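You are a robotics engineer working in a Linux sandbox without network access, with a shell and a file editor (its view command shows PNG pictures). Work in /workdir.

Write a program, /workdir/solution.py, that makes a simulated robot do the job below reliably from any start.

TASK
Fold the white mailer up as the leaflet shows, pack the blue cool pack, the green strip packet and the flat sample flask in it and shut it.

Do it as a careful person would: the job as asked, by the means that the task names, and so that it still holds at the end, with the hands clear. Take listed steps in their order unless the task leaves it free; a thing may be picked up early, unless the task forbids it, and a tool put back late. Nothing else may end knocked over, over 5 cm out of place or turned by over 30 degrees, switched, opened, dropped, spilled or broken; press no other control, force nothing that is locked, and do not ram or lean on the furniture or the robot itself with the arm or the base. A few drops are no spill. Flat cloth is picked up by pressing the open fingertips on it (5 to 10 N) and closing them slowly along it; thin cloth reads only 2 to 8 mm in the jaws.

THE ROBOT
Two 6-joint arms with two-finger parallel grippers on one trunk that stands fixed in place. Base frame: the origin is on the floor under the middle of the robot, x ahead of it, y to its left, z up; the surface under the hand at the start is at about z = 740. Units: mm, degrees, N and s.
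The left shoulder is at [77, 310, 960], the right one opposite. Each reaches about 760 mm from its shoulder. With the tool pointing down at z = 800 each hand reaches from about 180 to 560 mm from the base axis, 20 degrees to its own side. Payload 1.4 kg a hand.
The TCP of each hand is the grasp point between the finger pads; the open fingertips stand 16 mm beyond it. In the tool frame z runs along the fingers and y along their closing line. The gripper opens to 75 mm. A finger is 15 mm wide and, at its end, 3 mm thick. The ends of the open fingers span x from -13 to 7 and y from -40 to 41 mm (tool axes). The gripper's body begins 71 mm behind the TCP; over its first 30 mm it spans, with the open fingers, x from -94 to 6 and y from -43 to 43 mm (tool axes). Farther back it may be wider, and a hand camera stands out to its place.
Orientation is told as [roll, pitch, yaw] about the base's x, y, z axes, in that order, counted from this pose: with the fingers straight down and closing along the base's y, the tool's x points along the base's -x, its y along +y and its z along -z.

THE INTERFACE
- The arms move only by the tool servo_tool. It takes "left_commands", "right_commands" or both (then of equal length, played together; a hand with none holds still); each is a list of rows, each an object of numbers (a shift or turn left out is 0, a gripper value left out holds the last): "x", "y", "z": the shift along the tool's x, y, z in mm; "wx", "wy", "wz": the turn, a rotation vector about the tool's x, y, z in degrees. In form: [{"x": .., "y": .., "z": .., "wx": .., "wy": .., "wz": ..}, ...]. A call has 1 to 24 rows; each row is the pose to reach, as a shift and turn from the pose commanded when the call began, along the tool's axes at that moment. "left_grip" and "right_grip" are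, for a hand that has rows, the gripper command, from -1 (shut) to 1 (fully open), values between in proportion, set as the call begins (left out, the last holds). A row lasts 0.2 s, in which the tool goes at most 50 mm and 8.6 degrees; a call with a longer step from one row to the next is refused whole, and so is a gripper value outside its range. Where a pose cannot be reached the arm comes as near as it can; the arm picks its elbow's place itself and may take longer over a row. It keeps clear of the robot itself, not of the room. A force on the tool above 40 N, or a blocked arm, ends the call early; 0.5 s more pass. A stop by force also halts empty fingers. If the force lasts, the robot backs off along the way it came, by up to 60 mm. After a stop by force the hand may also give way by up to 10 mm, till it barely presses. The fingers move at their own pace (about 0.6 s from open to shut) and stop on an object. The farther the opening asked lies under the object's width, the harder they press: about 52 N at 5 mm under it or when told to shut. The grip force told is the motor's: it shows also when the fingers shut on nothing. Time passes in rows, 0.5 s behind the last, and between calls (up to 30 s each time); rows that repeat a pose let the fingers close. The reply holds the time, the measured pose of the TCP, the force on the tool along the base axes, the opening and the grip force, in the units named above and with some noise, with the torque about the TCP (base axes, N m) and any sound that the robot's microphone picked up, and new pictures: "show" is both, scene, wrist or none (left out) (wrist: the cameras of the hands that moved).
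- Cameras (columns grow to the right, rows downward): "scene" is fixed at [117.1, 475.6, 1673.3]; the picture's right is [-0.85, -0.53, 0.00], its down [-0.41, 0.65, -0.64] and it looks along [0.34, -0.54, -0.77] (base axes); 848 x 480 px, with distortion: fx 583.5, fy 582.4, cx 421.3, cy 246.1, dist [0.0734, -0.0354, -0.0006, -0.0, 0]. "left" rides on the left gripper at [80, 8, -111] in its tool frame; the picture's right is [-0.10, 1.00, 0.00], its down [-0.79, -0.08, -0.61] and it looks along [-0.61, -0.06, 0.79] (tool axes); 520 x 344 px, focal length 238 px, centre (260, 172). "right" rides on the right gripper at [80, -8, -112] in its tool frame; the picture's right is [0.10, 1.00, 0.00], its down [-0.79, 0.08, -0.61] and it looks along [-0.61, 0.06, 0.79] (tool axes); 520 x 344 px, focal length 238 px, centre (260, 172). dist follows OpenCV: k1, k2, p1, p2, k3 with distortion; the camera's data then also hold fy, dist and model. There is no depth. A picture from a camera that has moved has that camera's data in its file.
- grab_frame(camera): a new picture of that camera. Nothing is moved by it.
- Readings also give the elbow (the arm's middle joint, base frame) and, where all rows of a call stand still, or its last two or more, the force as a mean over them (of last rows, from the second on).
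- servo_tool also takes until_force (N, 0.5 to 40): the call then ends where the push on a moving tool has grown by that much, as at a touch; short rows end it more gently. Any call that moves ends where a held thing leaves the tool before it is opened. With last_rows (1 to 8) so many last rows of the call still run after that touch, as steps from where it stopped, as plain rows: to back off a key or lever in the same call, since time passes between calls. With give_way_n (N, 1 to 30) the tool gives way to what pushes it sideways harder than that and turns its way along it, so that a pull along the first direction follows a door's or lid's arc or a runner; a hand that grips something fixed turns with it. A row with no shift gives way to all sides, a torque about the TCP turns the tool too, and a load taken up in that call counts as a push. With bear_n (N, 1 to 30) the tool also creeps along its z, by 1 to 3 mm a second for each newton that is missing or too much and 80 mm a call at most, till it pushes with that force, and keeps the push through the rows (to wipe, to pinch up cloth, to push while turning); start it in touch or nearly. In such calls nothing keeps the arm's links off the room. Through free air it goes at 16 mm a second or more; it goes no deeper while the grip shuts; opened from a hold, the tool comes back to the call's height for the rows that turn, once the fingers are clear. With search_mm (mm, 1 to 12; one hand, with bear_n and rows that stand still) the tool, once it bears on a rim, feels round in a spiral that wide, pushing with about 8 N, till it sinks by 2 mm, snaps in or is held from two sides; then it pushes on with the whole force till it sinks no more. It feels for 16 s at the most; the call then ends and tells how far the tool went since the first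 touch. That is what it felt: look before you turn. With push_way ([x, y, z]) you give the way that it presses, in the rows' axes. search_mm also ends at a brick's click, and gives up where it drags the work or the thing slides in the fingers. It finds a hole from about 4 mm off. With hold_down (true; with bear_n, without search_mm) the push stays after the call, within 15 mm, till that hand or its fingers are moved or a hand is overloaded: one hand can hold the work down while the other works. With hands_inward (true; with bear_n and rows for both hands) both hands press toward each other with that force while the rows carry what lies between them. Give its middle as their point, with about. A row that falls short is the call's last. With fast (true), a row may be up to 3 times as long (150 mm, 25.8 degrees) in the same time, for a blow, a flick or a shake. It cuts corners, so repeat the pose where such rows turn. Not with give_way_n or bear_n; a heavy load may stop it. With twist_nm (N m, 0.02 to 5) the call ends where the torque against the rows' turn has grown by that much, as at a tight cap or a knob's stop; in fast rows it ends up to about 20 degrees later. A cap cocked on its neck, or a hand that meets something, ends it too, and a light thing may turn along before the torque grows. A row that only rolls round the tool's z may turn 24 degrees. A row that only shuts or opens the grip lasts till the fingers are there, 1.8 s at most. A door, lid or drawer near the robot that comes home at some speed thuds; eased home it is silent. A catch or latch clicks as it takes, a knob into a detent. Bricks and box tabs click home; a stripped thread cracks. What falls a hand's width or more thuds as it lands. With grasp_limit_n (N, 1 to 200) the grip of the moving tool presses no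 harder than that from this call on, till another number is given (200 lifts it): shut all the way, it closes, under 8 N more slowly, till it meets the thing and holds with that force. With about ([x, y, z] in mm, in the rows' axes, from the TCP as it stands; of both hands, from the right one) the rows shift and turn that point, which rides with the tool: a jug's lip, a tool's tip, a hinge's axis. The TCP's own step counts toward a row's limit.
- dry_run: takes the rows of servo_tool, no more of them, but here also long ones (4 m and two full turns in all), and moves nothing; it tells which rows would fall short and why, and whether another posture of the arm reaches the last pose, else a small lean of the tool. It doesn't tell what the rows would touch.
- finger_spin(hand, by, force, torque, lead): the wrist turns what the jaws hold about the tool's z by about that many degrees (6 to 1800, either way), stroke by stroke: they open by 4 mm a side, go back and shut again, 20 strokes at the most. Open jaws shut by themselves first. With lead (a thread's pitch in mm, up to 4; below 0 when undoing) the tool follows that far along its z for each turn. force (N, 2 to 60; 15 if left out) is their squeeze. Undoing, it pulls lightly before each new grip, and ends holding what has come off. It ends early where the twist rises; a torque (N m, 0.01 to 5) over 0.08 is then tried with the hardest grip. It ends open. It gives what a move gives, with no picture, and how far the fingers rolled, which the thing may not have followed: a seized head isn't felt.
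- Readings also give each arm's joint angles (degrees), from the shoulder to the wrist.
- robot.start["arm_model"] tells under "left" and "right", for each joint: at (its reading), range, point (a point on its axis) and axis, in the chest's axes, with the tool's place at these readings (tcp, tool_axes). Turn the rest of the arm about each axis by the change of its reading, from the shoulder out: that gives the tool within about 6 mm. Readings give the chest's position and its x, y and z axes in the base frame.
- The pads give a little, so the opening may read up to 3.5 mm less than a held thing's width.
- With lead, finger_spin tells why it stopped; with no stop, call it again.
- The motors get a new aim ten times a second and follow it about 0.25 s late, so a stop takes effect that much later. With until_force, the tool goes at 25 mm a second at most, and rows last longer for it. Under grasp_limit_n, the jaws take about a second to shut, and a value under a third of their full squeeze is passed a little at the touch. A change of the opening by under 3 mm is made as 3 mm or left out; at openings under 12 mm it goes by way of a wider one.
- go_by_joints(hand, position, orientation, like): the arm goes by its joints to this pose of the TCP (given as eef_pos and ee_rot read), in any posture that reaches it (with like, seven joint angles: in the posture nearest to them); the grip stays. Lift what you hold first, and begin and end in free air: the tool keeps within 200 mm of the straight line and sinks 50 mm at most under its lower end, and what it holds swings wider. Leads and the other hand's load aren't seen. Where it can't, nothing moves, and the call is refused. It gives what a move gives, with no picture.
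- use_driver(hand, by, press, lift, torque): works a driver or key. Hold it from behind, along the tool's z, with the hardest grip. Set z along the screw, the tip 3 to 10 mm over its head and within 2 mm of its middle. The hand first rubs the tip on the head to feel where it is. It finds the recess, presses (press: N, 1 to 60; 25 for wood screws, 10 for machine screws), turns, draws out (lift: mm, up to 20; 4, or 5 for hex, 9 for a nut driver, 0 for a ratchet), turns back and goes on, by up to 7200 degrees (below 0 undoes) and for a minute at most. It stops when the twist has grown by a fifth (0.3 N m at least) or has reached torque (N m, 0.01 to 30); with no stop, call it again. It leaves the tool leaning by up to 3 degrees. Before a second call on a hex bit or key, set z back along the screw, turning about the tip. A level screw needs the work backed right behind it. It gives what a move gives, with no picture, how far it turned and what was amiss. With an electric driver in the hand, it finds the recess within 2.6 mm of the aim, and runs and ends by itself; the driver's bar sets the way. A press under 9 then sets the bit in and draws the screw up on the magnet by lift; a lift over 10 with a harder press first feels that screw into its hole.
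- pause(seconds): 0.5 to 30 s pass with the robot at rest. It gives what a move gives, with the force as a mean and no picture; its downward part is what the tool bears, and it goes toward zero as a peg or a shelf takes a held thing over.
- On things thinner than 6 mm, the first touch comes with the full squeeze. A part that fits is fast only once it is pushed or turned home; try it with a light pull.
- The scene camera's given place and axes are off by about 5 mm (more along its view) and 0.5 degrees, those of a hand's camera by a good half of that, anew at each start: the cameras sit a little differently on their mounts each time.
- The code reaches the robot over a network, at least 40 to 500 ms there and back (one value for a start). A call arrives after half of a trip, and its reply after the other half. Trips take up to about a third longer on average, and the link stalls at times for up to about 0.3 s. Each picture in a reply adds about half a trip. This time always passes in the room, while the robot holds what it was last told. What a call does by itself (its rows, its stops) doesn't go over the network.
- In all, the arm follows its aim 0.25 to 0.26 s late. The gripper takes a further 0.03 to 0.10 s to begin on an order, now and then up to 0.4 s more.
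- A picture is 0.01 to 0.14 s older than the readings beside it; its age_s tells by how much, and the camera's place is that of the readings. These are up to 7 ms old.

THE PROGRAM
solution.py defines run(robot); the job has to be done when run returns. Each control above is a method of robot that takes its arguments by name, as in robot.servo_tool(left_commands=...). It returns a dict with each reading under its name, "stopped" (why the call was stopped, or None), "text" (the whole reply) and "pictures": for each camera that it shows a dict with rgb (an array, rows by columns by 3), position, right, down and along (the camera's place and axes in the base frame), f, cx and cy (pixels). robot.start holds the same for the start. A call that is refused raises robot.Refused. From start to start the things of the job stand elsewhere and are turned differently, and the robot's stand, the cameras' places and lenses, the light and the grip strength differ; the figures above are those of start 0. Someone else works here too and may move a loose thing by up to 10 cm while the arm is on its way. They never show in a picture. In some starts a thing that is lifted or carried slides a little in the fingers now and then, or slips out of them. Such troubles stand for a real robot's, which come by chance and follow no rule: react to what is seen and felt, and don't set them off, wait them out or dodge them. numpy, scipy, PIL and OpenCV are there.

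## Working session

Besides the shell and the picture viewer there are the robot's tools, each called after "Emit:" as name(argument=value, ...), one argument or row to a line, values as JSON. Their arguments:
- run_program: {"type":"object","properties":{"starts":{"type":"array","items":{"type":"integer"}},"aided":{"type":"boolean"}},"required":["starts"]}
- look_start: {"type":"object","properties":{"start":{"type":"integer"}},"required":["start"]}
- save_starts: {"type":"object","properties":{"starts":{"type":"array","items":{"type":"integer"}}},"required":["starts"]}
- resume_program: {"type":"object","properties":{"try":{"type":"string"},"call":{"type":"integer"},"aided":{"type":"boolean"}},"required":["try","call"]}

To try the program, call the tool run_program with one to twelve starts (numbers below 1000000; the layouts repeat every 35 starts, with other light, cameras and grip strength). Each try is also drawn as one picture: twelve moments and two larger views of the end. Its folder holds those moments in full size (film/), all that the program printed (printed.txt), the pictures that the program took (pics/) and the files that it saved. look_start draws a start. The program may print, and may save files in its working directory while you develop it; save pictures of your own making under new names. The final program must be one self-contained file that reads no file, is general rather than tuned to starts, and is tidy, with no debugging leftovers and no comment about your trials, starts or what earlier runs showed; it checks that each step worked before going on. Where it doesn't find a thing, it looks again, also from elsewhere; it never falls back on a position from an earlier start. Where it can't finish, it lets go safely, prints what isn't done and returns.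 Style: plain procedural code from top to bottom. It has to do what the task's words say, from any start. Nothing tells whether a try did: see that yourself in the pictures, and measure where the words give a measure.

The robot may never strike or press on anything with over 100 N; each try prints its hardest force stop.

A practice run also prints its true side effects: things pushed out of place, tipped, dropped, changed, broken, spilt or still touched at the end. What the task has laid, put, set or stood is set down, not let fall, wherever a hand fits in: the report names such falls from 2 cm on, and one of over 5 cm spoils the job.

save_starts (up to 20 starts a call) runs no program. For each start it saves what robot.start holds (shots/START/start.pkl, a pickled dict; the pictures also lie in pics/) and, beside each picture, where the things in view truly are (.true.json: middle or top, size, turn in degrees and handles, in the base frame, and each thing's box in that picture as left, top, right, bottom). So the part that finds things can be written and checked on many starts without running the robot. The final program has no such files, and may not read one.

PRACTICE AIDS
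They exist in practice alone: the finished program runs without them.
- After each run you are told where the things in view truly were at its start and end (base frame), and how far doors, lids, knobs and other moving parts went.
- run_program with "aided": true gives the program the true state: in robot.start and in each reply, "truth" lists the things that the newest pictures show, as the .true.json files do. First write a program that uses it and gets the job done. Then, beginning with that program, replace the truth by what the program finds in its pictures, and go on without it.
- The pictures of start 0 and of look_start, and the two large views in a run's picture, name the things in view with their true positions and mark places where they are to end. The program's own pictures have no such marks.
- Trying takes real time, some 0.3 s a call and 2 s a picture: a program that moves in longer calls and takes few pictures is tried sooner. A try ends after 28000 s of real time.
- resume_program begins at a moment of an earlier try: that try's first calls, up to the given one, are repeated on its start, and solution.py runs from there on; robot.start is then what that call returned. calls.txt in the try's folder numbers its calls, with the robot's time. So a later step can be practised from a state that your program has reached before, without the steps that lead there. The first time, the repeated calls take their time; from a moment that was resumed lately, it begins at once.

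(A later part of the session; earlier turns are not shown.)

Emit:
run_program(
  starts=[715435,851763,913015,966150,748840,34319,535068,286675,60542,130894,539031,437744],
)

```text
start 715435: the program ran to its end; ended at 604 s after 435 calls; force stops 0; side effects: none; picture: runs/077_start715435/film.png
truly, at the start (base frame, mm): white mailer middle [420.0, -94.0, 741.0], turned -112.0 degrees; blue cool pack middle [429.0, 237.0, 748.0], turned 178.0 degrees; white mailer inside top [424.0, -95.0, 743.0], turned -112.0 degrees; green strip packet middle [625.0, 145.0, 748.0], turned 70.0 degrees; flat sample flask middle [694.0, -312.0, 750.0], turned -169.0 degrees; white mailer right outer wall middle [371.0, -214.0, 741.0], turned to -0.0 degrees (shut 90.0, open 0.0); white mailer right wall top middle [358.0, -247.0, 741.0], turned to 0.0 degrees (shut 90.0, open 0.0); white mailer right front ear middle [298.0, -172.0, 741.0], turned to -0.0 degrees (shut 90.0, open 0.0); white mailer right inner wall middle [346.0, -278.0, 741.0], turned to 0.0 degrees (shut 90.0, open 0.0); white mailer right back ear middle [454.0, -235.0, 741.0], turned to 0.0 degrees (shut 90.0, open 0.0); white mailer front wall middle [341.0, -62.0, 741.0], turned to 0.0 degrees (shut 90.0, open 0.0); white mailer back wall middle [500.0, -126.0, 741.0], turned to -0.0 degrees (shut 90.0, open 0.0); white mailer left front ear middle [387.0, 48.0, 741.0], turned to -0.0 degrees (shut 90.0, open 0.0); white mailer right lid wing middle [536.0, -260.0, 741.0], turned to 0.0 degrees (shut 90.0, open 0.0); white mailer lid middle [577.0, -157.0, 741.0], turned to -0.0 degrees (shut 90.0, open 0.0); white mailer left outer wall middle [469.0, 27.0, 741.0],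 turned to -0.0 degrees (shut 90.0, open 0.0)
truly, at the end (base frame, mm): white mailer left wall top middle [378.0, 108.0, 805.0], turned to 82.2 degrees (shut 90.0, open 0.0); white mailer right wall top middle [398.0, -81.0, 805.0], turned to 85.2 degrees (shut 90.0, open 0.0); white mailer left lid wing middle [381.0, 98.0, 779.0], turned to 94.8 degrees (shut 90.0, open 0.0); white mailer left outer wall middle [378.0, 111.0, 773.0], turned to 89.6 degrees (shut 90.0, open 0.0); white mailer left inner wall middle [379.0, 104.0, 774.0], turned to 97.1 degrees (shut 90.0, open 0.0); white mailer right lid wing middle [399.0, -72.0, 779.0], turned to 93.4 degrees (shut 90.0, open 0.0); white mailer right outer wall middle [399.0, -85.0, 773.0], turned to 89.6 degrees (shut 90.0, open 0.0); white mailer right inner wall middle [398.0, -78.0, 774.0], turned to 94.1 degrees (shut 90.0, open 0.0); white mailer lid middle [389.0, 13.0, 802.0], turned to 91.4 degrees (shut 90.0, open 0.0); white mailer front wall middle [334.0, 8.0, 773.0], turned to 89.2 degrees (shut 90.0, open 0.0); white mailer tuck flap middle [337.0, 8.0, 772.0], turned to 88.2 degrees (shut 90.0, open 0.0); white mailer back wall middle [441.0, 19.0, 773.0], turned to 91.2 degrees (shut 90.0, open 0.0)
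truly, parts that move: white mailer right outer wall turns from 90 (shut) to 0 (open) degrees: -0 at the start, -0 to 90.5 on the way, 89.6 at the end; white mailer right wall top turns from 90 (shut) to 0 (open) degrees: 0 at the start, -0.1 to 98 on the way, 85.2 at the end; white mailer right front ear turns from 90 (shut) to 0 (open) degrees: -0 at the start, -19.4 to 172 on the way, 89.5 at the end; white mailer right inner wall turns from 90 (shut) to 0 (open) degrees: 0 at the start, 0 to 110.9 on the way, 94.1 at the end; white mailer right back ear turns from 90 (shut) to 0 (open) degrees: 0 at the start, -1.1 to 172 on the way, 89.5 at the end; white mailer front wall turns from 90 (shut) to 0 (open) degrees: 0 at the start, 0 to 144.9 on the way, 89.2 at the end; white mailer back wall turns from 90 (shut) to 0 (open) degrees: -0 at the start, -0.2 to 140.8 on the way, 91.2 at the end; white mailer left front ear turns from 90 (shut) to 0 (open) degrees: -0 at the start, -19.4 to 172 on the way, 89.5 at the end
The mailer is folded, packed and shut.

start 851763: the program ran to its end; ended at 658 s after 466 calls; force stops 0; side effects: none; picture: runs/077_start851763/film.png
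truly, at the start (base frame, mm): white mailer middle [294.0, 7.0, 741.0], turned -129.0 degrees; blue cool pack middle [237.0, 263.0, 748.0], turned 132.0 degrees; white mailer inside top [297.0, 4.0, 743.0], turned -129.0 degrees; green strip packet middle [366.0, 312.0, 748.0], turned 23.0 degrees; flat sample flask middle [329.0, -313.0, 750.0], turned -64.0 degrees; white mailer right outer wall middle [212.0, -94.0, 741.0], turned to -0.0 degrees (shut 90.0, open 0.0); white mailer right back ear middle [284.0, -138.0, 741.0], turned to 0.0 degrees (shut 90.0, open 0.0); white mailer right wall top middle [190.0, -121.0, 741.0], turned to 0.0 degrees (shut 90.0, open 0.0); white mailer back wall middle [360.0, -47.0, 741.0], turned to -0.0 degrees (shut 90.0, open 0.0); white mailer right front ear middle [153.0, -32.0, 741.0], turned to -0.0 degrees (shut 90.0, open 0.0); white mailer right inner wall middle [168.0, -148.0, 741.0], turned to 0.0 degrees (shut 90.0, open 0.0); white mailer front wall middle [227.0, 61.0, 741.0], turned to 0.0 degrees (shut 90.0, open 0.0); white mailer left front ear middle [303.0, 152.0, 741.0], turned to -0.0 degrees (shut 90.0, open 0.0); white mailer right lid wing middle [356.0, -186.0, 741.0], turned to 0.0 degrees (shut 90.0, open 0.0); white mailer lid middle [425.0, -100.0, 741.0], turned to -0.0 degrees (shut 90.0, open 0.0); white mailer left outer wall middle [376.0, 108.0, 741.0], turned to -0.0 degrees (shut 90.0, open 0.0)
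truly, at the end (base frame, mm): white mailer left wall top middle [385.0, 109.0, 805.0], turned to 84.7 degrees (shut 90.0, open 0.0); white mailer right wall top middle [397.0, -81.0, 805.0], turned to 85.1 degrees (shut 90.0, open 0.0); white mailer left lid wing middle [386.0, 98.0, 779.0], turned to 95.2 degrees (shut 90.0, open 0.0); white mailer left outer wall middle [384.0, 112.0, 773.0], turned to 89.6 degrees (shut 90.0, open 0.0); white mailer left inner wall middle [385.0, 105.0, 774.0], turned to 94.6 degrees (shut 90.0, open 0.0); white mailer right lid wing middle [398.0, -72.0, 779.0], turned to 93.8 degrees (shut 90.0, open 0.0); white mailer right outer wall middle [398.0, -85.0, 773.0], turned to 89.6 degrees (shut 90.0, open 0.0); white mailer right inner wall middle [397.0, -78.0, 774.0], turned to 94.2 degrees (shut 90.0, open 0.0); white mailer lid middle [391.0, 14.0, 802.0], turned to 91.4 degrees (shut 90.0, open 0.0); white mailer front wall middle [337.0, 10.0, 773.0], turned to 89.2 degrees (shut 90.0, open 0.0); white mailer tuck flap middle [340.0, 10.0, 772.0], turned to 88.2 degrees (shut 90.0, open 0.0); white mailer back wall middle [444.0, 17.0, 773.0], turned to 91.2 degrees (shut 90.0, open 0.0); leaflet middle [734.0, -13.0, 873.0], turned -104.0 degrees
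truly, parts that move: white mailer right outer wall turns from 90 (shut) to 0 (open) degrees: -0 at the start, -0 to 90.4 on the way, 89.6 at the end; white mailer right back ear turns from 90 (shut) to 0 (open) degrees: 0 at the start, -1.6 to 171.1 on the way, 89.5 at the end; white mailer right wall top turns from 90 (shut) to 0 (open) degrees: 0 at the start, -0.2 to 98.6 on the way, 85.1 at the end; white mailer back wall turns from 90 (shut) to 0 (open) degrees: -0 at the start, -0.2 to 141.1 on the way, 91.2 at the end; white mailer right front ear turns from 90 (shut) to 0 (open) degrees: -0 at the start, -21.7 to 172 on the way, 89.5 at the end; white mailer right inner wall turns from 90 (shut) to 0 (open) degrees: 0 at the start, 0 to 110.9 on the way, 94.2 at the end; white mailer front wall turns from 90 (shut) to 0 (open) degrees: 0 at the start, 0 to 145.8 on the way, 89.2 at the end; white mailer left front ear turns from 90 (shut) to 0 (open) degrees: -0 at the start, -21.7 to 172 on the way, 89.5 at the end
Could not lay the cool pack aside: stopped in row 6 (left hand): the held thing left the tool; the commanded pose is now the measured one
Could not lay the cool pack aside: stopped in row 8 (left hand): the held thing left the tool; the commanded pose is now the measured one
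The mailer is folded, packed and shut.

start 913015: the program ran to its end; ended at 624 s after 465 calls; force stops 0; side effects: none; picture: runs/077_start913015/film.png
truly, at the start (base frame, mm): white mailer middle [320.0, -156.0, 741.0], turned -80.0 degrees; blue cool pack middle [537.0, 252.0, 748.0], turned 121.0 degrees; white mailer inside top [324.0, -155.0, 743.0], turned -80.0 degrees; green strip packet middle [326.0, 151.0, 748.0], turned -141.0 degrees; flat sample flask middle [329.0, -542.0, 750.0], turned -136.0 degrees; white mailer left inner wall middle [286.0, 40.0, 741.0], turned to 0.0 degrees (shut 90.0, open 0.0); white mailer left wall top middle [292.0, 7.0, 741.0], turned to 0.0 degrees (shut 90.0, open 0.0); white mailer right outer wall middle [342.0, -284.0, 741.0], turned to -0.0 degrees (shut 90.0, open 0.0); white mailer right front ear middle [257.0, -287.0, 741.0], turned to -0.0 degrees (shut 90.0, open 0.0); white mailer left outer wall middle [298.0, -28.0, 741.0], turned to -0.0 degrees (shut 90.0, open 0.0); white mailer right wall top middle [348.0, -318.0, 741.0], turned to 0.0 degrees (shut 90.0, open 0.0); white mailer front wall middle [236.0, -170.0, 741.0], turned to 0.0 degrees (shut 90.0, open 0.0); white mailer right back ear middle [423.0, -259.0, 741.0], turned to 0.0 degrees (shut 90.0, open 0.0); white mailer left front ear middle [217.0, -53.0, 741.0], turned to -0.0 degrees (shut 90.0, open 0.0); white mailer right inner wall middle [354.0, -352.0, 741.0], turned to 0.0 degrees (shut 90.0, open 0.0); white mailer left back ear middle [383.0, -25.0, 741.0], turned to 0.0 degrees (shut 90.0, open 0.0)
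truly, at the end (base frame, mm): white mailer left wall top middle [398.0, 111.0, 805.0], turned to 84.3 degrees (shut 90.0, open 0.0); white mailer right wall top middle [414.0, -79.0, 805.0], turned to 85.1 degrees (shut 90.0, open 0.0); white mailer left lid wing middle [400.0, 102.0, 779.0], turned to 93.7 degrees (shut 90.0, open 0.0); white mailer left outer wall middle [398.0, 114.0, 773.0], turned to 89.6 degrees (shut 90.0, open 0.0); white mailer left inner wall middle [398.0, 107.0, 774.0], turned to 95.0 degrees (shut 90.0, open 0.0); white mailer right lid wing middle [414.0, -69.0, 779.0], turned to 94.2 degrees (shut 90.0, open 0.0); white mailer right outer wall middle [414.0, -82.0, 773.0], turned to 89.6 degrees (shut 90.0, open 0.0); white mailer right inner wall middle [414.0, -75.0, 774.0], turned to 94.2 degrees (shut 90.0, open 0.0); white mailer lid middle [406.0, 16.0, 802.0], turned to 91.4 degrees (shut 90.0, open 0.0); white mailer front wall middle [352.0, 12.0, 773.0], turned to 89.2 degrees (shut 90.0, open 0.0); white mailer tuck flap middle [355.0, 12.0, 772.0], turned to 88.2 degrees (shut 90.0, open 0.0); white mailer back wall middle [459.0, 21.0, 773.0], turned to 91.1 degrees (shut 90.0, open 0.0); leaflet middle [727.0, -107.0, 873.0], turned -97.0 degrees
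truly, parts that move: white mailer left inner wall turns from 90 (shut) to 0 (open) degrees: 0 at the start, 0 to 109.9 on the way, 95 at the end; white mailer left wall top turns from 90 (shut) to 0 (open) degrees: 0 at the start, -0.2 to 95.5 on the way, 84.3 at the end; white mailer right outer wall turns from 90 (shut) to 0 (open) degrees: -0 at the start, -0 to 90.5 on the way, 89.6 at the end; white mailer right front ear turns from 90 (shut) to 0 (open) degrees: -0 at the start, -22 to 172 on the way, 89.5 at the end; white mailer left outer wall turns from 90 (shut) to 0 (open) degrees: -0 at the start, -0 to 91.2 on the way, 89.6 at the end; white mailer right wall top turns from 90 (shut) to 0 (open) degrees: 0 at the start, 0 to 98.1 on the way, 85.1 at the end; white mailer front wall turns from 90 (shut) to 0 (open) degrees: 0 at the start, 0 to 145.9 on the way, 89.2 at the end; white mailer right back ear turns from 90 (shut) to 0 (open) degrees: 0 at the start, -1.1 to 172 on the way, 89.5 at the end
Could not lay the strip packet aside: stopped in row 7 (left hand): the held thing left the tool; the commanded pose is now the measured one
Could not pack the strip packet: stopped in row 11 (left hand): the held thing left the tool; the commanded pose is now the measured one
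The mailer is folded, packed and shut.

start 966150: the program ran to its end; ended at 612 s after 421 calls; force stops 0; side effects: none; picture: runs/077_start966150/film.png
truly, at the start (base frame, mm): white mailer middle [430.0, -51.0, 741.0], turned -118.0 degrees; blue cool pack middle [491.0, 363.0, 748.0], turned 0.0 degrees; white mailer inside top [434.0, -53.0, 743.0], turned -118.0 degrees; green strip packet middle [652.0, 174.0, 748.0], turned -30.0 degrees; flat sample flask middle [389.0, -328.0, 750.0], turned -170.0 degrees; white mailer right outer wall middle [369.0, -165.0, 741.0], turned to -0.0 degrees (shut 90.0, open 0.0); white mailer right wall top middle [352.0, -196.0, 741.0], turned to 0.0 degrees (shut 90.0, open 0.0); white mailer right inner wall middle [336.0, -226.0, 741.0], turned to 0.0 degrees (shut 90.0, open 0.0); white mailer right front ear middle [300.0, -116.0, 741.0], turned to -0.0 degrees (shut 90.0, open 0.0); white mailer right back ear middle [448.0, -195.0, 741.0], turned to 0.0 degrees (shut 90.0, open 0.0); white mailer front wall middle [355.0, -11.0, 741.0], turned to 0.0 degrees (shut 90.0, open 0.0); white mailer back wall middle [506.0, -91.0, 741.0], turned to -0.0 degrees (shut 90.0, open 0.0); white mailer right lid wing middle [528.0, -228.0, 741.0], turned to 0.0 degrees (shut 90.0, open 0.0); white mailer left front ear middle [412.0, 94.0, 741.0], turned to -0.0 degrees (shut 90.0, open 0.0); white mailer lid middle [580.0, -131.0, 741.0], turned to -0.0 degrees (shut 90.0, open 0.0); white mailer left outer wall middle [491.0, 64.0, 741.0], turned to -0.0 degrees (shut 90.0, open 0.0)
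truly, at the end (base frame, mm): white mailer left wall top middle [374.0, 108.0, 805.0], turned to 84.7 degrees (shut 90.0, open 0.0); white mailer right wall top middle [385.0, -82.0, 805.0], turned to 85.7 degrees (shut 90.0, open 0.0); white mailer left lid wing middle [376.0, 98.0, 779.0], turned to 95.1 degrees (shut 90.0, open 0.0); white mailer left outer wall middle [374.0, 112.0, 773.0], turned to 89.6 degrees (shut 90.0, open 0.0); white mailer left inner wall middle [374.0, 104.0, 774.0], turned to 94.6 degrees (shut 90.0, open 0.0); white mailer right lid wing middle [385.0, -72.0, 779.0], turned to 94.1 degrees (shut 90.0, open 0.0); white mailer right outer wall middle [385.0, -85.0, 773.0], turned to 89.6 degrees (shut 90.0, open 0.0); white mailer right inner wall middle [384.0, -78.0, 774.0], turned to 93.6 degrees (shut 90.0, open 0.0); white mailer lid middle [380.0, 13.0, 802.0], turned to 91.4 degrees (shut 90.0, open 0.0); white mailer front wall middle [325.0, 10.0, 773.0], turned to 89.2 degrees (shut 90.0, open 0.0); white mailer tuck flap middle [328.0, 10.0, 772.0], turned to 88.2 degrees (shut 90.0, open 0.0); white mailer back wall middle [433.0, 16.0, 773.0], turned to 91.1 degrees (shut 90.0, open 0.0)
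truly, parts that move: white mailer right outer wall turns from 90 (shut) to 0 (open) degrees: -0 at the start, -0.1 to 90.5 on the way, 89.6 at the end; white mailer right wall top turns from 90 (shut) to 0 (open) degrees: 0 at the start, -0.1 to 98 on the way, 85.7 at the end; white mailer right inner wall turns from 90 (shut) to 0 (open) degrees: 0 at the start, 0 to 109.1 on the way, 93.6 at the end; white mailer right front ear turns from 90 (shut) to 0 (open) degrees: -0 at the start, -22.4 to 172 on the way, 89.5 at the end; white mailer right back ear turns from 90 (shut) to 0 (open) degrees: 0 at the start, -1.1 to 170.9 on the way, 89.5 at the end; white mailer front wall turns from 90 (shut) to 0 (open) degrees: 0 at the start, 0 to 146.1 on the way, 89.2 at the end; white mailer back wall turns from 90 (shut) to 0 (open) degrees: -0 at the start, -0.3 to 141.6 on the way, 91.1 at the end; white mailer right lid wing turns from 90 (shut) to 0 (open) degrees: 0 at the start, 0 to 172 on the way, 94.1 at the end
The mailer is folded, packed and shut.

start 748840: the program ran to its end; ended at 652 s after 438 calls; force stops 0; side effects: none; picture: runs/077_start748840/film.png
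truly, at the start (base frame, mm): white mailer middle [356.0, 65.0, 741.0], turned -171.0 degrees; blue cool pack middle [279.0, 321.0, 748.0], turned -135.0 degrees; white mailer inside top [356.0, 61.0, 743.0], turned -171.0 degrees; green strip packet middle [458.0, 334.0, 748.0], turned 86.0 degrees; flat sample flask middle [443.0, -327.0, 750.0], turned -47.0 degrees; white mailer right back ear middle [252.0, -37.0, 741.0], turned to 0.0 degrees (shut 90.0, open 0.0); white mailer right outer wall middle [227.0, 45.0, 741.0], turned to -0.0 degrees (shut 90.0, open 0.0); white mailer back wall middle [369.0, -19.0, 741.0], turned to -0.0 degrees (shut 90.0, open 0.0); white mailer right lid wing middle [274.0, -120.0, 741.0], turned to 0.0 degrees (shut 90.0, open 0.0); white mailer right wall top middle [193.0, 39.0, 741.0], turned to -0.0 degrees (shut 90.0, open 0.0); white mailer right inner wall middle [159.0, 34.0, 741.0], turned to -0.0 degrees (shut 90.0, open 0.0); white mailer lid middle [383.0, -102.0, 741.0], turned to -0.0 degrees (shut 90.0, open 0.0); white mailer right front ear middle [225.0, 130.0, 741.0], turned to -0.0 degrees (shut 90.0, open 0.0); white mailer front wall middle [342.0, 150.0, 741.0], turned to 0.0 degrees (shut 90.0, open 0.0); white mailer tuck flap middle [395.0, -181.0, 741.0], turned to -0.0 degrees (shut 90.0, open 0.0); white mailer left back ear middle [486.0, 1.0, 741.0], turned to 0.0 degrees (shut 90.0, open 0.0)
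truly, at the end (base frame, mm): white mailer left wall top middle [392.0, 102.0, 805.0], turned to 83.2 degrees (shut 90.0, open 0.0); white mailer right wall top middle [398.0, -89.0, 805.0], turned to 84.9 degrees (shut 90.0, open 0.0); white mailer left lid wing middle [393.0, 91.0, 779.0], turned to 95.1 degrees (shut 90.0, open 0.0); white mailer right lid wing middle [399.0, -79.0, 779.0], turned to 94.0 degrees (shut 90.0, open 0.0); white mailer right outer wall middle [398.0, -92.0, 773.0], turned to 89.6 degrees (shut 90.0, open 0.0); white mailer left outer wall middle [392.0, 105.0, 773.0], turned to 89.6 degrees (shut 90.0, open 0.0); white mailer left inner wall middle [392.0, 98.0, 774.0], turned to 96.1 degrees (shut 90.0, open 0.0); white mailer right inner wall middle [398.0, -85.0, 774.0], turned to 94.4 degrees (shut 90.0, open 0.0); white mailer lid middle [395.0, 6.0, 802.0], turned to 91.3 degrees (shut 90.0, open 0.0); white mailer front wall middle [340.0, 5.0, 773.0], turned to 89.2 degrees (shut 90.0, open 0.0); white mailer tuck flap middle [343.0, 5.0, 772.0], turned to 88.2 degrees (shut 90.0, open 0.0); white mailer back wall middle [448.0, 8.0, 773.0], turned to 91.2 degrees (shut 90.0, open 0.0); leaflet middle [749.0, 41.0, 873.0], turned -86.0 degrees
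truly, parts that move: white mailer right back ear turns from 90 (shut) to 0 (open) degrees: 0 at the start, -1.1 to 172 on the way, 89.5 at the end; white mailer right outer wall turns from 90 (shut) to 0 (open) degrees: -0 at the start, -0 to 90.4 on the way, 89.6 at the end; white mailer back wall turns from 90 (shut) to 0 (open) degrees: -0 at the start, -0.3 to 140.5 on the way, 91.2 at the end; white mailer right lid wing turns from 90 (shut) to 0 (open) degrees: 0 at the start, 0 to 172 on the way, 94 at the end; white mailer right wall top turns from 90 (shut) to 0 (open) degrees: -0 at the start, -0.2 to 98 on the way, 84.9 at the end; white mailer right inner wall turns from 90 (shut) to 0 (open) degrees: -0 at the start, -0 to 109.8 on the way, 94.4 at the end; white mailer lid turns from 90 (shut) to 0 (open) degrees: -0 at the start, -6.9 to 91.4 on the way, 91.3 at the end; white mailer right front ear turns from 90 (shut) to 0 (open) degrees: -0 at the start, -21.2 to 172 on the way, 89.5 at the end
The mailer is folded, packed and shut.

start 34319: the program ran to its end; ended at 726 s after 444 calls; force stops 2, the hardest at 40 N; side effects: none; picture: runs/077_start34319/film.png
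truly, at the start (base frame, mm): white mailer middle [521.0, 0.0, 741.0], turned 52.0 degrees; blue cool pack middle [504.0, 442.0, 748.0], turned -2.0 degrees; white mailer inside top [518.0, 2.0, 743.0], turned 52.0 degrees; green strip packet middle [706.0, 363.0, 748.0], turned -98.0 degrees; flat sample flask middle [468.0, -361.0, 750.0], turned -88.0 degrees; white mailer tuck flap middle [325.0, 154.0, 741.0], turned to -0.0 degrees (shut 90.0, open 0.0); white mailer right lid wing middle [456.0, 191.0, 741.0], turned to 0.0 degrees (shut 90.0, open 0.0); white mailer lid middle [388.0, 104.0, 741.0], turned to -0.0 degrees (shut 90.0, open 0.0); white mailer left lid wing middle [319.0, 18.0, 741.0], turned to 0.0 degrees (shut 90.0, open 0.0); white mailer back wall middle [454.0, 53.0, 741.0], turned to -0.0 degrees (shut 90.0, open 0.0); white mailer right back ear middle [528.0, 145.0, 741.0], turned to 0.0 degrees (shut 90.0, open 0.0); white mailer left back ear middle [381.0, -42.0, 741.0], turned to 0.0 degrees (shut 90.0, open 0.0); white mailer right outer wall middle [601.0, 102.0, 741.0], turned to -0.0 degrees (shut 90.0, open 0.0); white mailer right wall top middle [623.0, 129.0, 741.0], turned to 0.0 degrees (shut 90.0, open 0.0); white mailer right inner wall middle [644.0, 156.0, 741.0], turned to 0.0 degrees (shut 90.0, open 0.0); white mailer left inner wall middle [398.0, -157.0, 741.0], turned to 0.0 degrees (shut 90.0, open 0.0)
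truly, at the end (base frame, mm): white mailer left wall top middle [403.0, 87.0, 805.0], turned to 85.6 degrees (shut 90.0, open 0.0); white mailer right wall top middle [409.0, -103.0, 805.0], turned to 84.7 degrees (shut 90.0, open 0.0); white mailer left lid wing middle [405.0, 77.0, 779.0], turned to 94.3 degrees (shut 90.0, open 0.0); white mailer left outer wall middle [403.0, 91.0, 773.0], turned to 89.6 degrees (shut 90.0, open 0.0); white mailer left inner wall middle [403.0, 83.0, 774.0], turned to 93.7 degrees (shut 90.0, open 0.0); white mailer right lid wing middle [409.0, -93.0, 779.0], turned to 95.7 degrees (shut 90.0, open 0.0); white mailer right outer wall middle [409.0, -106.0, 773.0], turned to 89.6 degrees (shut 90.0, open 0.0); white mailer right inner wall middle [408.0, -99.0, 774.0], turned to 94.7 degrees (shut 90.0, open 0.0); white mailer lid middle [406.0, -8.0, 802.0], turned to 91.4 degrees (shut 90.0, open 0.0); white mailer front wall middle [352.0, -9.0, 773.0], turned to 89.2 degrees (shut 90.0, open 0.0); white mailer tuck flap middle [355.0, -9.0, 772.0], turned to 88.2 degrees (shut 90.0, open 0.0); white mailer back wall middle [459.0, -6.0, 773.0], turned to 91.2 degrees (shut 90.0, open 0.0)
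truly, parts that move: white mailer tuck flap turns from 90 (shut) to 0 (open) degrees: -0 at the start, -1.5 to 124.1 on the way, 88.2 at the end; white mailer right lid wing turns from 90 (shut) to 0 (open) degrees: 0 at the start, 0 to 172 on the way, 95.7 at the end; white mailer lid turns from 90 (shut) to 0 (open) degrees: -0 at the start, -6.6 to 91.4 on the way, 91.4 at the end; white mailer left lid wing turns from 90 (shut) to 0 (open) degrees: 0 at the start, -1.4 to 172 on the way, 94.3 at the end; white mailer back wall turns from 90 (shut) to 0 (open) degrees: -0 at the start, -0.2 to 141.1 on the way, 91.2 at the end; white mailer right back ear turns from 90 (shut) to 0 (open) degrees: 0 at the start, -1.1 to 171.3 on the way, 89.5 at the end; white mailer left back ear turns from 90 (shut) to 0 (open) degrees: 0 at the start, -10.3 to 172 on the way, 90 at the end; white mailer right outer wall turns from 90 (shut) to 0 (open) degrees: -0 at the start, -0 to 90.5 on the way, 89.6 at the end
Could not raise the front wall: stopped in row 9 (left hand): the force on the tool passed its limit at 40 N (the readings are from after the stop); the commanded pose is now the measured one
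The mailer is folded, packed and shut.

start 535068: the program ran to its end; ended at 607 s after 434 calls; force stops 0; side effects: none; picture: runs/077_start535068/film.png
truly, at the start (base frame, mm): white mailer middle [534.0, 11.0, 741.0], turned 61.0 degrees; blue cool pack middle [399.0, 300.0, 748.0], turned 146.0 degrees; white mailer inside top [530.0, 13.0, 743.0], turned 61.0 degrees; green strip packet middle [539.0, 259.0, 748.0], turned -172.0 degrees; flat sample flask middle [454.0, -451.0, 750.0], turned -26.0 degrees; white mailer tuck flap middle [316.0, 133.0, 741.0], turned to -0.0 degrees (shut 90.0, open 0.0); white mailer right lid wing middle [440.0, 190.0, 741.0], turned to 0.0 degrees (shut 90.0, open 0.0); white mailer lid middle [386.0, 94.0, 741.0], turned to -0.0 degrees (shut 90.0, open 0.0); white mailer left back ear middle [403.0, -51.0, 741.0], turned to 0.0 degrees (shut 90.0, open 0.0); white mailer left lid wing middle [332.0, -2.0, 741.0], turned to 0.0 degrees (shut 90.0, open 0.0); white mailer left inner wall middle [437.0, -162.0, 741.0], turned to 0.0 degrees (shut 90.0, open 0.0); white mailer left wall top middle [453.0, -133.0, 741.0], turned to 0.0 degrees (shut 90.0, open 0.0); white mailer left outer wall middle [470.0, -102.0, 741.0], turned to -0.0 degrees (shut 90.0, open 0.0); white mailer right back ear middle [518.0, 156.0, 741.0], turned to 0.0 degrees (shut 90.0, open 0.0); white mailer back wall middle [459.0, 53.0, 741.0], turned to -0.0 degrees (shut 90.0, open 0.0); white mailer left front ear middle [549.0, -133.0, 741.0], turned to -0.0 degrees (shut 90.0, open 0.0)
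truly, at the end (base frame, mm): white mailer left wall top middle [391.0, 95.0, 804.0], turned to 92.4 degrees (shut 90.0, open 0.0); white mailer right wall top middle [396.0, -95.0, 805.0], turned to 80.6 degrees (shut 90.0, open 0.0); white mailer left lid wing middle [393.0, 85.0, 779.0], turned to 94.6 degrees (shut 90.0, open 0.0); white mailer left outer wall middle [391.0, 98.0, 773.0], turned to 89.6 degrees (shut 90.0, open 0.0); white mailer left inner wall middle [392.0, 91.0, 773.0], turned to 86.9 degrees (shut 90.0, open 0.0); white mailer right lid wing middle [397.0, -85.0, 779.0], turned to 95.4 degrees (shut 90.0, open 0.0); white mailer right outer wall middle [396.0, -99.0, 773.0], turned to 89.6 degrees (shut 90.0, open 0.0); white mailer right inner wall middle [396.0, -92.0, 775.0], turned to 98.6 degrees (shut 90.0, open 0.0); white mailer lid middle [394.0, 0.0, 802.0], turned to 91.3 degrees (shut 90.0, open 0.0); white mailer front wall middle [339.0, -2.0, 773.0], turned to 89.2 degrees (shut 90.0, open 0.0); white mailer tuck flap middle [342.0, -2.0, 772.0], turned to 88.2 degrees (shut 90.0, open 0.0); white mailer back wall middle [447.0, 1.0, 773.0], turned to 91.2 degrees (shut 90.0, open 0.0)
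truly, parts that move: white mailer tuck flap turns from 90 (shut) to 0 (open) degrees: -0 at the start, -2.5 to 121.9 on the way, 88.2 at the end; white mailer right lid wing turns from 90 (shut) to 0 (open) degrees: 0 at the start, 0 to 172 on the way, 95.4 at the end; white mailer lid turns from 90 (shut) to 0 (open) degrees: -0 at the start, -8.1 to 91.4 on the way, 91.3 at the end; white mailer left back ear turns from 90 (shut) to 0 (open) degrees: 0 at the start, -9.9 to 170.7 on the way, 89.5 at the end; white mailer left lid wing turns from 90 (shut) to 0 (open) degrees: 0 at the start, 0 to 172 on the way, 94.6 at the end; white mailer left inner wall turns from 90 (shut) to 0 (open) degrees: 0 at the start, 0 to 105.6 on the way, 86.9 at the end; white mailer left wall top turns from 90 (shut) to 0 (open) degrees: 0 at the start, 0 to 96 on the way, 92.4 at the end; white mailer left outer wall turns from 90 (shut) to 0 (open) degrees: -0 at the start, -0 to 91.3 on the way, 89.6 at the end
The mailer is folded, packed and shut.

start 286675: the program ran to its end; ended at 640 s after 437 calls; force stops 0; side effects: none; picture: runs/077_start286675/film.png
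truly, at the start (base frame, mm): white mailer middle [423.0, -61.0, 741.0], turned 6.0 degrees; blue cool pack middle [232.0, 287.0, 748.0], turned -71.0 degrees; white mailer inside top [423.0, -57.0, 743.0], turned 6.0 degrees; green strip packet middle [375.0, 379.0, 748.0], turned -163.0 degrees; flat sample flask middle [476.0, -264.0, 750.0], turned 25.0 degrees; white mailer left wall top middle [259.0, -78.0, 741.0], turned to 0.0 degrees (shut 90.0, open 0.0); white mailer left inner wall middle [225.0, -81.0, 741.0], turned to 0.0 degrees (shut 90.0, open 0.0); white mailer left outer wall middle [294.0, -74.0, 741.0], turned to -0.0 degrees (shut 90.0, open 0.0); white mailer left front ear middle [313.0, -157.0, 741.0], turned to -0.0 degrees (shut 90.0, open 0.0); white mailer left back ear middle [296.0, 11.0, 741.0], turned to 0.0 degrees (shut 90.0, open 0.0); white mailer left lid wing middle [296.0, 97.0, 741.0], turned to 0.0 degrees (shut 90.0, open 0.0); white mailer lid middle [406.0, 108.0, 741.0], turned to -0.0 degrees (shut 90.0, open 0.0); white mailer front wall middle [432.0, -146.0, 741.0], turned to 0.0 degrees (shut 90.0, open 0.0); white mailer back wall middle [414.0, 24.0, 741.0], turned to -0.0 degrees (shut 90.0, open 0.0); white mailer tuck flap middle [398.0, 188.0, 741.0], turned to -0.0 degrees (shut 90.0, open 0.0); white mailer right lid wing middle [516.0, 119.0, 741.0], turned to 0.0 degrees (shut 90.0, open 0.0)
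truly, at the end (base frame, mm): white mailer left wall top middle [395.0, 96.0, 805.0], turned to 89.6 degrees (shut 90.0, open 0.0); white mailer right wall top middle [393.0, -95.0, 805.0], turned to 82.8 degrees (shut 90.0, open 0.0); white mailer left lid wing middle [396.0, 85.0, 779.0], turned to 95.4 degrees (shut 90.0, open 0.0); white mailer right lid wing middle [394.0, -85.0, 779.0], turned to 93.9 degrees (shut 90.0, open 0.0); white mailer left outer wall middle [395.0, 99.0, 773.0], turned to 89.6 degrees (shut 90.0, open 0.0); white mailer right outer wall middle [393.0, -98.0, 773.0], turned to 89.6 degrees (shut 90.0, open 0.0); white mailer left inner wall middle [395.0, 92.0, 774.0], turned to 89.8 degrees (shut 90.0, open 0.0); white mailer right inner wall middle [393.0, -91.0, 774.0], turned to 96.5 degrees (shut 90.0, open 0.0); white mailer lid middle [394.0, 0.0, 802.0], turned to 91.4 degrees (shut 90.0, open 0.0); white mailer front wall middle [339.0, 1.0, 773.0], turned to 89.2 degrees (shut 90.0, open 0.0); white mailer tuck flap middle [342.0, 1.0, 772.0], turned to 88.2 degrees (shut 90.0, open 0.0); white mailer back wall middle [447.0, 0.0, 773.0], turned to 91.2 degrees (shut 90.0, open 0.0); leaflet middle [767.0, -39.0, 873.0], turned -79.0 degrees
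truly, parts that move: white mailer left wall top turns from 90 (shut) to 0 (open) degrees: 0 at the start, 0 to 97.6 on the way, 89.6 at the end; white mailer left inner wall turns from 90 (shut) to 0 (open) degrees: 0 at the start, 0 to 110 on the way, 89.8 at the end; white mailer left outer wall turns from 90 (shut) to 0 (open) degrees: -0 at the start, -0 to 91.1 on the way, 89.6 at the end; white mailer left front ear turns from 90 (shut) to 0 (open) degrees: -0 at the start, -20.3 to 172 on the way, 89.5 at the end; white mailer left back ear turns from 90 (shut) to 0 (open) degrees: 0 at the start, -10.4 to 172 on the way, 89.7 at the end; white mailer left lid wing turns from 90 (shut) to 0 (open) degrees: 0 at the start, -0.9 to 172 on the way, 95.4 at the end; white mailer lid turns from 90 (shut) to 0 (open) degrees: -0 at the start, -7.8 to 91.4 on the way, 91.4 at the end; white mailer front wall turns from 90 (shut) to 0 (open) degrees: 0 at the start, 0 to 145.3 on the way, 89.2 at the end
The mailer is folded, packed and shut.

start 60542: the program ran to its end; ended at 732 s after 423 calls; force stops 0; side effects: none; picture: runs/077_start60542/film.png
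truly, at the start (base frame, mm): white mailer middle [361.0, 37.0, 741.0], turned -91.0 degrees; blue cool pack middle [421.0, 439.0, 748.0], turned 39.0 degrees; white mailer inside top [365.0, 37.0, 743.0], turned -91.0 degrees; green strip packet middle [592.0, 240.0, 748.0], turned -155.0 degrees; flat sample flask middle [461.0, -242.0, 750.0], turned 96.0 degrees; white mailer right outer wall middle [359.0, -93.0, 741.0], turned to -0.0 degrees (shut 90.0, open 0.0); white mailer right front ear middle [275.0, -80.0, 741.0], turned to -0.0 degrees (shut 90.0, open 0.0); white mailer right wall top middle [359.0, -128.0, 741.0], turned to 0.0 degrees (shut 90.0, open 0.0); white mailer right inner wall middle [358.0, -162.0, 741.0], turned to 0.0 degrees (shut 90.0, open 0.0); white mailer right back ear middle [443.0, -83.0, 741.0], turned to 0.0 degrees (shut 90.0, open 0.0); white mailer front wall middle [276.0, 38.0, 741.0], turned to 0.0 degrees (shut 90.0, open 0.0); white mailer left inner wall middle [364.0, 236.0, 741.0], turned to 0.0 degrees (shut 90.0, open 0.0); white mailer left wall top middle [363.0, 202.0, 741.0], turned to 0.0 degrees (shut 90.0, open 0.0); white mailer back wall middle [447.0, 36.0, 741.0], turned to -0.0 degrees (shut 90.0, open 0.0); white mailer left outer wall middle [363.0, 167.0, 741.0], turned to -0.0 degrees (shut 90.0, open 0.0); white mailer left front ear middle [278.0, 157.0, 741.0], turned to -0.0 degrees (shut 90.0, open 0.0)
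truly, at the end (base frame, mm): white mailer left wall top middle [385.0, 91.0, 805.0], turned to 84.3 degrees (shut 90.0, open 0.0); white mailer right wall top middle [390.0, -99.0, 805.0], turned to 85.3 degrees (shut 90.0, open 0.0); white mailer left lid wing middle [387.0, 81.0, 779.0], turned to 94.9 degrees (shut 90.0, open 0.0); white mailer left outer wall middle [385.0, 95.0, 773.0], turned to 89.6 degrees (shut 90.0, open 0.0); white mailer left inner wall middle [385.0, 88.0, 774.0], turned to 95.0 degrees (shut 90.0, open 0.0); white mailer right lid wing middle [391.0, -89.0, 779.0], turned to 95.4 degrees (shut 90.0, open 0.0); white mailer right outer wall middle [390.0, -102.0, 773.0], turned to 89.6 degrees (shut 90.0, open 0.0); white mailer right inner wall middle [390.0, -95.0, 774.0], turned to 94.1 degrees (shut 90.0, open 0.0); white mailer lid middle [388.0, -4.0, 802.0], turned to 91.3 degrees (shut 90.0, open 0.0); white mailer front wall middle [333.0, -5.0, 773.0], turned to 89.2 degrees (shut 90.0, open 0.0); white mailer tuck flap middle [336.0, -5.0, 772.0], turned to 88.2 degrees (shut 90.0, open 0.0); white mailer back wall middle [441.0, -3.0, 773.0], turned to 91.2 degrees (shut 90.0, open 0.0)
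truly, parts that move: white mailer right outer wall turns from 90 (shut) to 0 (open) degrees: -0 at the start, -0 to 90.4 on the way, 89.6 at the end; white mailer right front ear turns from 90 (shut) to 0 (open) degrees: -0 at the start, -21.2 to 172 on the way, 89.5 at the end; white mailer right wall top turns from 90 (shut) to 0 (open) degrees: 0 at the start, -0.2 to 98 on the way, 85.3 at the end; white mailer right inner wall turns from 90 (shut) to 0 (open) degrees: 0 at the start, 0 to 108 on the way, 94.1 at the end; white mailer right back ear turns from 90 (shut) to 0 (open) degrees: 0 at the start, -1 to 170.4 on the way, 89.5 at the end; white mailer front wall turns from 90 (shut) to 0 (open) degrees: 0 at the start, 0 to 145.6 on the way, 89.2 at the end; white mailer left inner wall turns from 90 (shut) to 0 (open) degrees: 0 at the start, 0 to 101.2 on the way, 95 at the end; white mailer left wall top turns from 90 (shut) to 0 (open) degrees: 0 at the start, -0.1 to 97.2 on the way, 84.3 at the end
The mailer is folded, packed and shut.

start 130894: the program ran to its end; ended at 627 s after 440 calls; force stops 0; side effects: none; picture: runs/077_start130894/film.png
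truly, at the start (base frame, mm): white mailer middle [412.0, 99.0, 741.0], turned -87.0 degrees; blue cool pack middle [550.0, 395.0, 748.0], turned -17.0 degrees; white mailer inside top [416.0, 99.0, 743.0], turned -87.0 degrees; green strip packet middle [656.0, 317.0, 748.0], turned -178.0 degrees; flat sample flask middle [646.0, -191.0, 750.0], turned 110.0 degrees; white mailer right front ear middle [334.0, -24.0, 741.0], turned to -0.0 degrees (shut 90.0, open 0.0); white mailer right outer wall middle [419.0, -31.0, 741.0], turned to -0.0 degrees (shut 90.0, open 0.0); white mailer front wall middle [327.0, 94.0, 741.0], turned to -0.0 degrees (shut 90.0, open 0.0); white mailer right wall top middle [421.0, -66.0, 741.0], turned to 0.0 degrees (shut 90.0, open 0.0); white mailer right inner wall middle [423.0, -100.0, 741.0], turned to 0.0 degrees (shut 90.0, open 0.0); white mailer right back ear middle [502.0, -15.0, 741.0], turned to 0.0 degrees (shut 90.0, open 0.0); white mailer left front ear middle [322.0, 213.0, 741.0], turned to -0.0 degrees (shut 90.0, open 0.0); white mailer back wall middle [497.0, 104.0, 741.0], turned to -0.0 degrees (shut 90.0, open 0.0); white mailer left outer wall middle [405.0, 229.0, 741.0], turned to -0.0 degrees (shut 90.0, open 0.0); white mailer right lid wing middle [587.0, -2.0, 741.0], turned to 0.0 degrees (shut 90.0, open 0.0); white mailer left wall top middle [403.0, 264.0, 741.0], turned to 0.0 degrees (shut 90.0, open 0.0)
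truly, at the end (base frame, mm): white mailer left wall top middle [393.0, 109.0, 805.0], turned to 85.1 degrees (shut 90.0, open 0.0); white mailer right wall top middle [404.0, -81.0, 805.0], turned to 84.9 degrees (shut 90.0, open 0.0); white mailer left lid wing middle [395.0, 99.0, 779.0], turned to 93.8 degrees (shut 90.0, open 0.0); white mailer left outer wall middle [393.0, 112.0, 773.0], turned to 89.6 degrees (shut 90.0, open 0.0); white mailer left inner wall middle [393.0, 105.0, 774.0], turned to 94.2 degrees (shut 90.0, open 0.0); white mailer right lid wing middle [404.0, -71.0, 779.0], turned to 93.8 degrees (shut 90.0, open 0.0); white mailer right outer wall middle [404.0, -84.0, 773.0], turned to 89.6 degrees (shut 90.0, open 0.0); white mailer right inner wall middle [403.0, -77.0, 774.0], turned to 94.4 degrees (shut 90.0, open 0.0); white mailer lid middle [399.0, 14.0, 802.0], turned to 91.3 degrees (shut 90.0, open 0.0); white mailer front wall middle [344.0, 11.0, 773.0], turned to 89.2 degrees (shut 90.0, open 0.0); white mailer tuck flap middle [347.0, 11.0, 772.0], turned to 88.3 degrees (shut 90.0, open 0.0); white mailer back wall middle [452.0, 17.0, 773.0], turned to 91.2 degrees (shut 90.0, open 0.0)
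truly, parts that move: white mailer right front ear turns from 90 (shut) to 0 (open) degrees: -0 at the start, -19.5 to 172 on the way, 89.5 at the end; white mailer right outer wall turns from 90 (shut) to 0 (open) degrees: -0 at the start, -0 to 90.5 on the way, 89.6 at the end; white mailer front wall turns from 90 (shut) to 0 (open) degrees: -0 at the start, -0 to 145 on the way, 89.2 at the end; white mailer right wall top turns from 90 (shut) to 0 (open) degrees: 0 at the start, -0.2 to 98.4 on the way, 84.9 at the end; white mailer right inner wall turns from 90 (shut) to 0 (open) degrees: 0 at the start, 0 to 110.1 on the way, 94.4 at the end; white mailer right back ear turns from 90 (shut) to 0 (open) degrees: 0 at the start, -1 to 172 on the way, 89.5 at the end; white mailer left front ear turns from 90 (shut) to 0 (open) degrees: -0 at the start, -19.5 to 172 on the way, 89.5 at the end; white mailer back wall turns from 90 (shut) to 0 (open) degrees: -0 at the start, -0.2 to 140.5 on the way, 91.2 at the end
The mailer is folded, packed and shut.

start 539031: the program ran to its end; ended at 651 s after 433 calls; force stops 1, the hardest at 40 N; side effects: none; picture: runs/077_start539031/film.png
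truly, at the start (base frame, mm): white mailer middle [361.0, -77.0, 741.0], turned -91.0 degrees; blue cool pack middle [489.0, 157.0, 748.0], turned 132.0 degrees; white mailer inside top [365.0, -77.0, 743.0], turned -91.0 degrees; green strip packet middle [405.0, 282.0, 748.0], turned 7.0 degrees; flat sample flask middle [468.0, -433.0, 750.0], turned 13.0 degrees; white mailer left wall top middle [364.0, 88.0, 741.0], turned to 0.0 degrees (shut 90.0, open 0.0); white mailer left outer wall middle [364.0, 53.0, 741.0], turned to -0.0 degrees (shut 90.0, open 0.0); white mailer left inner wall middle [365.0, 122.0, 741.0], turned to 0.0 degrees (shut 90.0, open 0.0); white mailer left front ear middle [279.0, 44.0, 741.0], turned to -0.0 degrees (shut 90.0, open 0.0); white mailer left back ear middle [447.0, 40.0, 741.0], turned to 0.0 degrees (shut 90.0, open 0.0); white mailer front wall middle [276.0, -75.0, 741.0], turned to 0.0 degrees (shut 90.0, open 0.0); white mailer right front ear middle [274.0, -194.0, 741.0], turned to -0.0 degrees (shut 90.0, open 0.0); white mailer right outer wall middle [358.0, -207.0, 741.0], turned to -0.0 degrees (shut 90.0, open 0.0); white mailer right wall top middle [357.0, -242.0, 741.0], turned to 0.0 degrees (shut 90.0, open 0.0); white mailer back wall middle [446.0, -79.0, 741.0], turned to -0.0 degrees (shut 90.0, open 0.0); white mailer right inner wall middle [357.0, -276.0, 741.0], turned to 0.0 degrees (shut 90.0, open 0.0)
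truly, at the end (base frame, mm): white mailer left wall top middle [391.0, 111.0, 805.0], turned to 85.8 degrees (shut 90.0, open 0.0); white mailer right wall top middle [399.0, -79.0, 805.0], turned to 85.3 degrees (shut 90.0, open 0.0); white mailer left lid wing middle [393.0, 102.0, 779.0], turned to 94.0 degrees (shut 90.0, open 0.0); white mailer left outer wall middle [391.0, 115.0, 773.0], turned to 89.6 degrees (shut 90.0, open 0.0); white mailer left inner wall middle [392.0, 108.0, 774.0], turned to 93.5 degrees (shut 90.0, open 0.0); white mailer right lid wing middle [400.0, -69.0, 779.0], turned to 94.0 degrees (shut 90.0, open 0.0); white mailer right outer wall middle [399.0, -82.0, 773.0], turned to 89.6 degrees (shut 90.0, open 0.0); white mailer right inner wall middle [399.0, -75.0, 774.0], turned to 94.0 degrees (shut 90.0, open 0.0); white mailer lid middle [396.0, 16.0, 802.0], turned to 91.4 degrees (shut 90.0, open 0.0); white mailer front wall middle [341.0, 14.0, 773.0], turned to 89.2 degrees (shut 90.0, open 0.0); white mailer tuck flap middle [344.0, 14.0, 772.0], turned to 88.2 degrees (shut 90.0, open 0.0); white mailer back wall middle [449.0, 18.0, 773.0], turned to 91.2 degrees (shut 90.0, open 0.0)
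truly, parts that move: white mailer left wall top turns from 90 (shut) to 0 (open) degrees: 0 at the start, -0.1 to 97 on the way, 85.8 at the end; white mailer left outer wall turns from 90 (shut) to 0 (open) degrees: -0 at the start, -0 to 91.3 on the way, 89.6 at the end; white mailer left inner wall turns from 90 (shut) to 0 (open) degrees: 0 at the start, 0 to 109.8 on the way, 93.5 at the end; white mailer left front ear turns from 90 (shut) to 0 (open) degrees: -0 at the start, -20.7 to 172 on the way, 89.5 at the end; white mailer left back ear turns from 90 (shut) to 0 (open) degrees: 0 at the start, -9.1 to 171.2 on the way, 89.5 at the end; white mailer front wall turns from 90 (shut) to 0 (open) degrees: 0 at the start, 0 to 145.4 on the way, 89.2 at the end; white mailer right front ear turns from 90 (shut) to 0 (open) degrees: -0 at the start, -20.7 to 172 on the way, 89.5 at the end; white mailer right outer wall turns from 90 (shut) to 0 (open) degrees: -0 at the start, -0 to 90.4 on the way, 89.6 at the end
Could not raise the front wall: stopped in row 9 (left hand): the force on the tool passed its limit at 40 N (the readings are from after the stop); the commanded pose is now the measured one
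The mailer is folded, packed and shut.

start 437744: the program ran to its end; ended at 645 s after 412 calls; force stops 0; side effects: none; picture: runs/077_start437744/film.png
truly, at the start (base frame, mm): white mailer middle [377.0, -13.0, 741.0], turned -107.0 degrees; blue cool pack middle [367.0, 416.0, 748.0], turned 72.0 degrees; white mailer inside top [381.0, -15.0, 743.0], turned -107.0 degrees; green strip packet middle [558.0, 314.0, 748.0], turned 95.0 degrees; flat sample flask middle [503.0, -287.0, 750.0], turned 120.0 degrees; white mailer right outer wall middle [339.0, -138.0, 741.0], turned to -0.0 degrees (shut 90.0, open 0.0); white mailer right front ear middle [262.0, -102.0, 741.0], turned to -0.0 degrees (shut 90.0, open 0.0); white mailer right wall top middle [329.0, -171.0, 741.0], turned to 0.0 degrees (shut 90.0, open 0.0); white mailer front wall middle [296.0, 12.0, 741.0], turned to 0.0 degrees (shut 90.0, open 0.0); white mailer right back ear middle [423.0, -152.0, 741.0], turned to 0.0 degrees (shut 90.0, open 0.0); white mailer right inner wall middle [319.0, -204.0, 741.0], turned to 0.0 degrees (shut 90.0, open 0.0); white mailer back wall middle [459.0, -38.0, 741.0], turned to -0.0 degrees (shut 90.0, open 0.0); white mailer left front ear middle [332.0, 125.0, 741.0], turned to -0.0 degrees (shut 90.0, open 0.0); white mailer left wall top middle [426.0, 144.0, 741.0], turned to 0.0 degrees (shut 90.0, open 0.0); white mailer left outer wall middle [415.0, 111.0, 741.0], turned to -0.0 degrees (shut 90.0, open 0.0); white mailer left inner wall middle [436.0, 177.0, 741.0], turned to 0.0 degrees (shut 90.0, open 0.0)
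truly, at the end (base frame, mm): white mailer left wall top middle [383.0, 106.0, 805.0], turned to 80.7 degrees (shut 90.0, open 0.0); white mailer right wall top middle [397.0, -84.0, 805.0], turned to 81.3 degrees (shut 90.0, open 0.0); white mailer left lid wing middle [385.0, 95.0, 779.0], turned to 95.4 degrees (shut 90.0, open 0.0); white mailer left inner wall middle [384.0, 102.0, 775.0], turned to 98.6 degrees (shut 90.0, open 0.0); white mailer left outer wall middle [383.0, 109.0, 773.0], turned to 89.6 degrees (shut 90.0, open 0.0); white mailer right lid wing middle [398.0, -74.0, 779.0], turned to 94.3 degrees (shut 90.0, open 0.0); white mailer right outer wall middle [398.0, -88.0, 773.0], turned to 89.6 degrees (shut 90.0, open 0.0); white mailer right inner wall middle [397.0, -80.0, 775.0], turned to 97.9 degrees (shut 90.0, open 0.0); white mailer lid middle [391.0, 11.0, 802.0], turned to 91.3 degrees (shut 90.0, open 0.0); white mailer front wall middle [336.0, 7.0, 773.0], turned to 89.2 degrees (shut 90.0, open 0.0); white mailer tuck flap middle [339.0, 7.0, 772.0], turned to 88.2 degrees (shut 90.0, open 0.0); white mailer back wall middle [444.0, 15.0, 773.0], turned to 91.2 degrees (shut 90.0, open 0.0)
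truly, parts that move: white mailer right outer wall turns from 90 (shut) to 0 (open) degrees: -0 at the start, -0 to 90.4 on the way, 89.6 at the end; white mailer right front ear turns from 90 (shut) to 0 (open) degrees: -0 at the start, -22.3 to 172 on the way, 89.5 at the end; white mailer right wall top turns from 90 (shut) to 0 (open) degrees: 0 at the start, -0.1 to 98.4 on the way, 81.3 at the end; white mailer front wall turns from 90 (shut) to 0 (open) degrees: 0 at the start, 0 to 146.1 on the way, 89.2 at the end; white mailer right back ear turns from 90 (shut) to 0 (open) degrees: 0 at the start, -1 to 172 on the way, 89.5 at the end; white mailer right inner wall turns from 90 (shut) to 0 (open) degrees: 0 at the start, 0 to 110.5 on the way, 97.9 at the end; white mailer back wall turns from 90 (shut) to 0 (open) degrees: -0 at the start, -0.2 to 140.9 on the way, 91.2 at the end; white mailer left front ear turns from 90 (shut) to 0 (open) degrees: -0 at the start, -22.3 to 172 on the way, 89.5 at the end
The mailer is folded, packed and shut.
```

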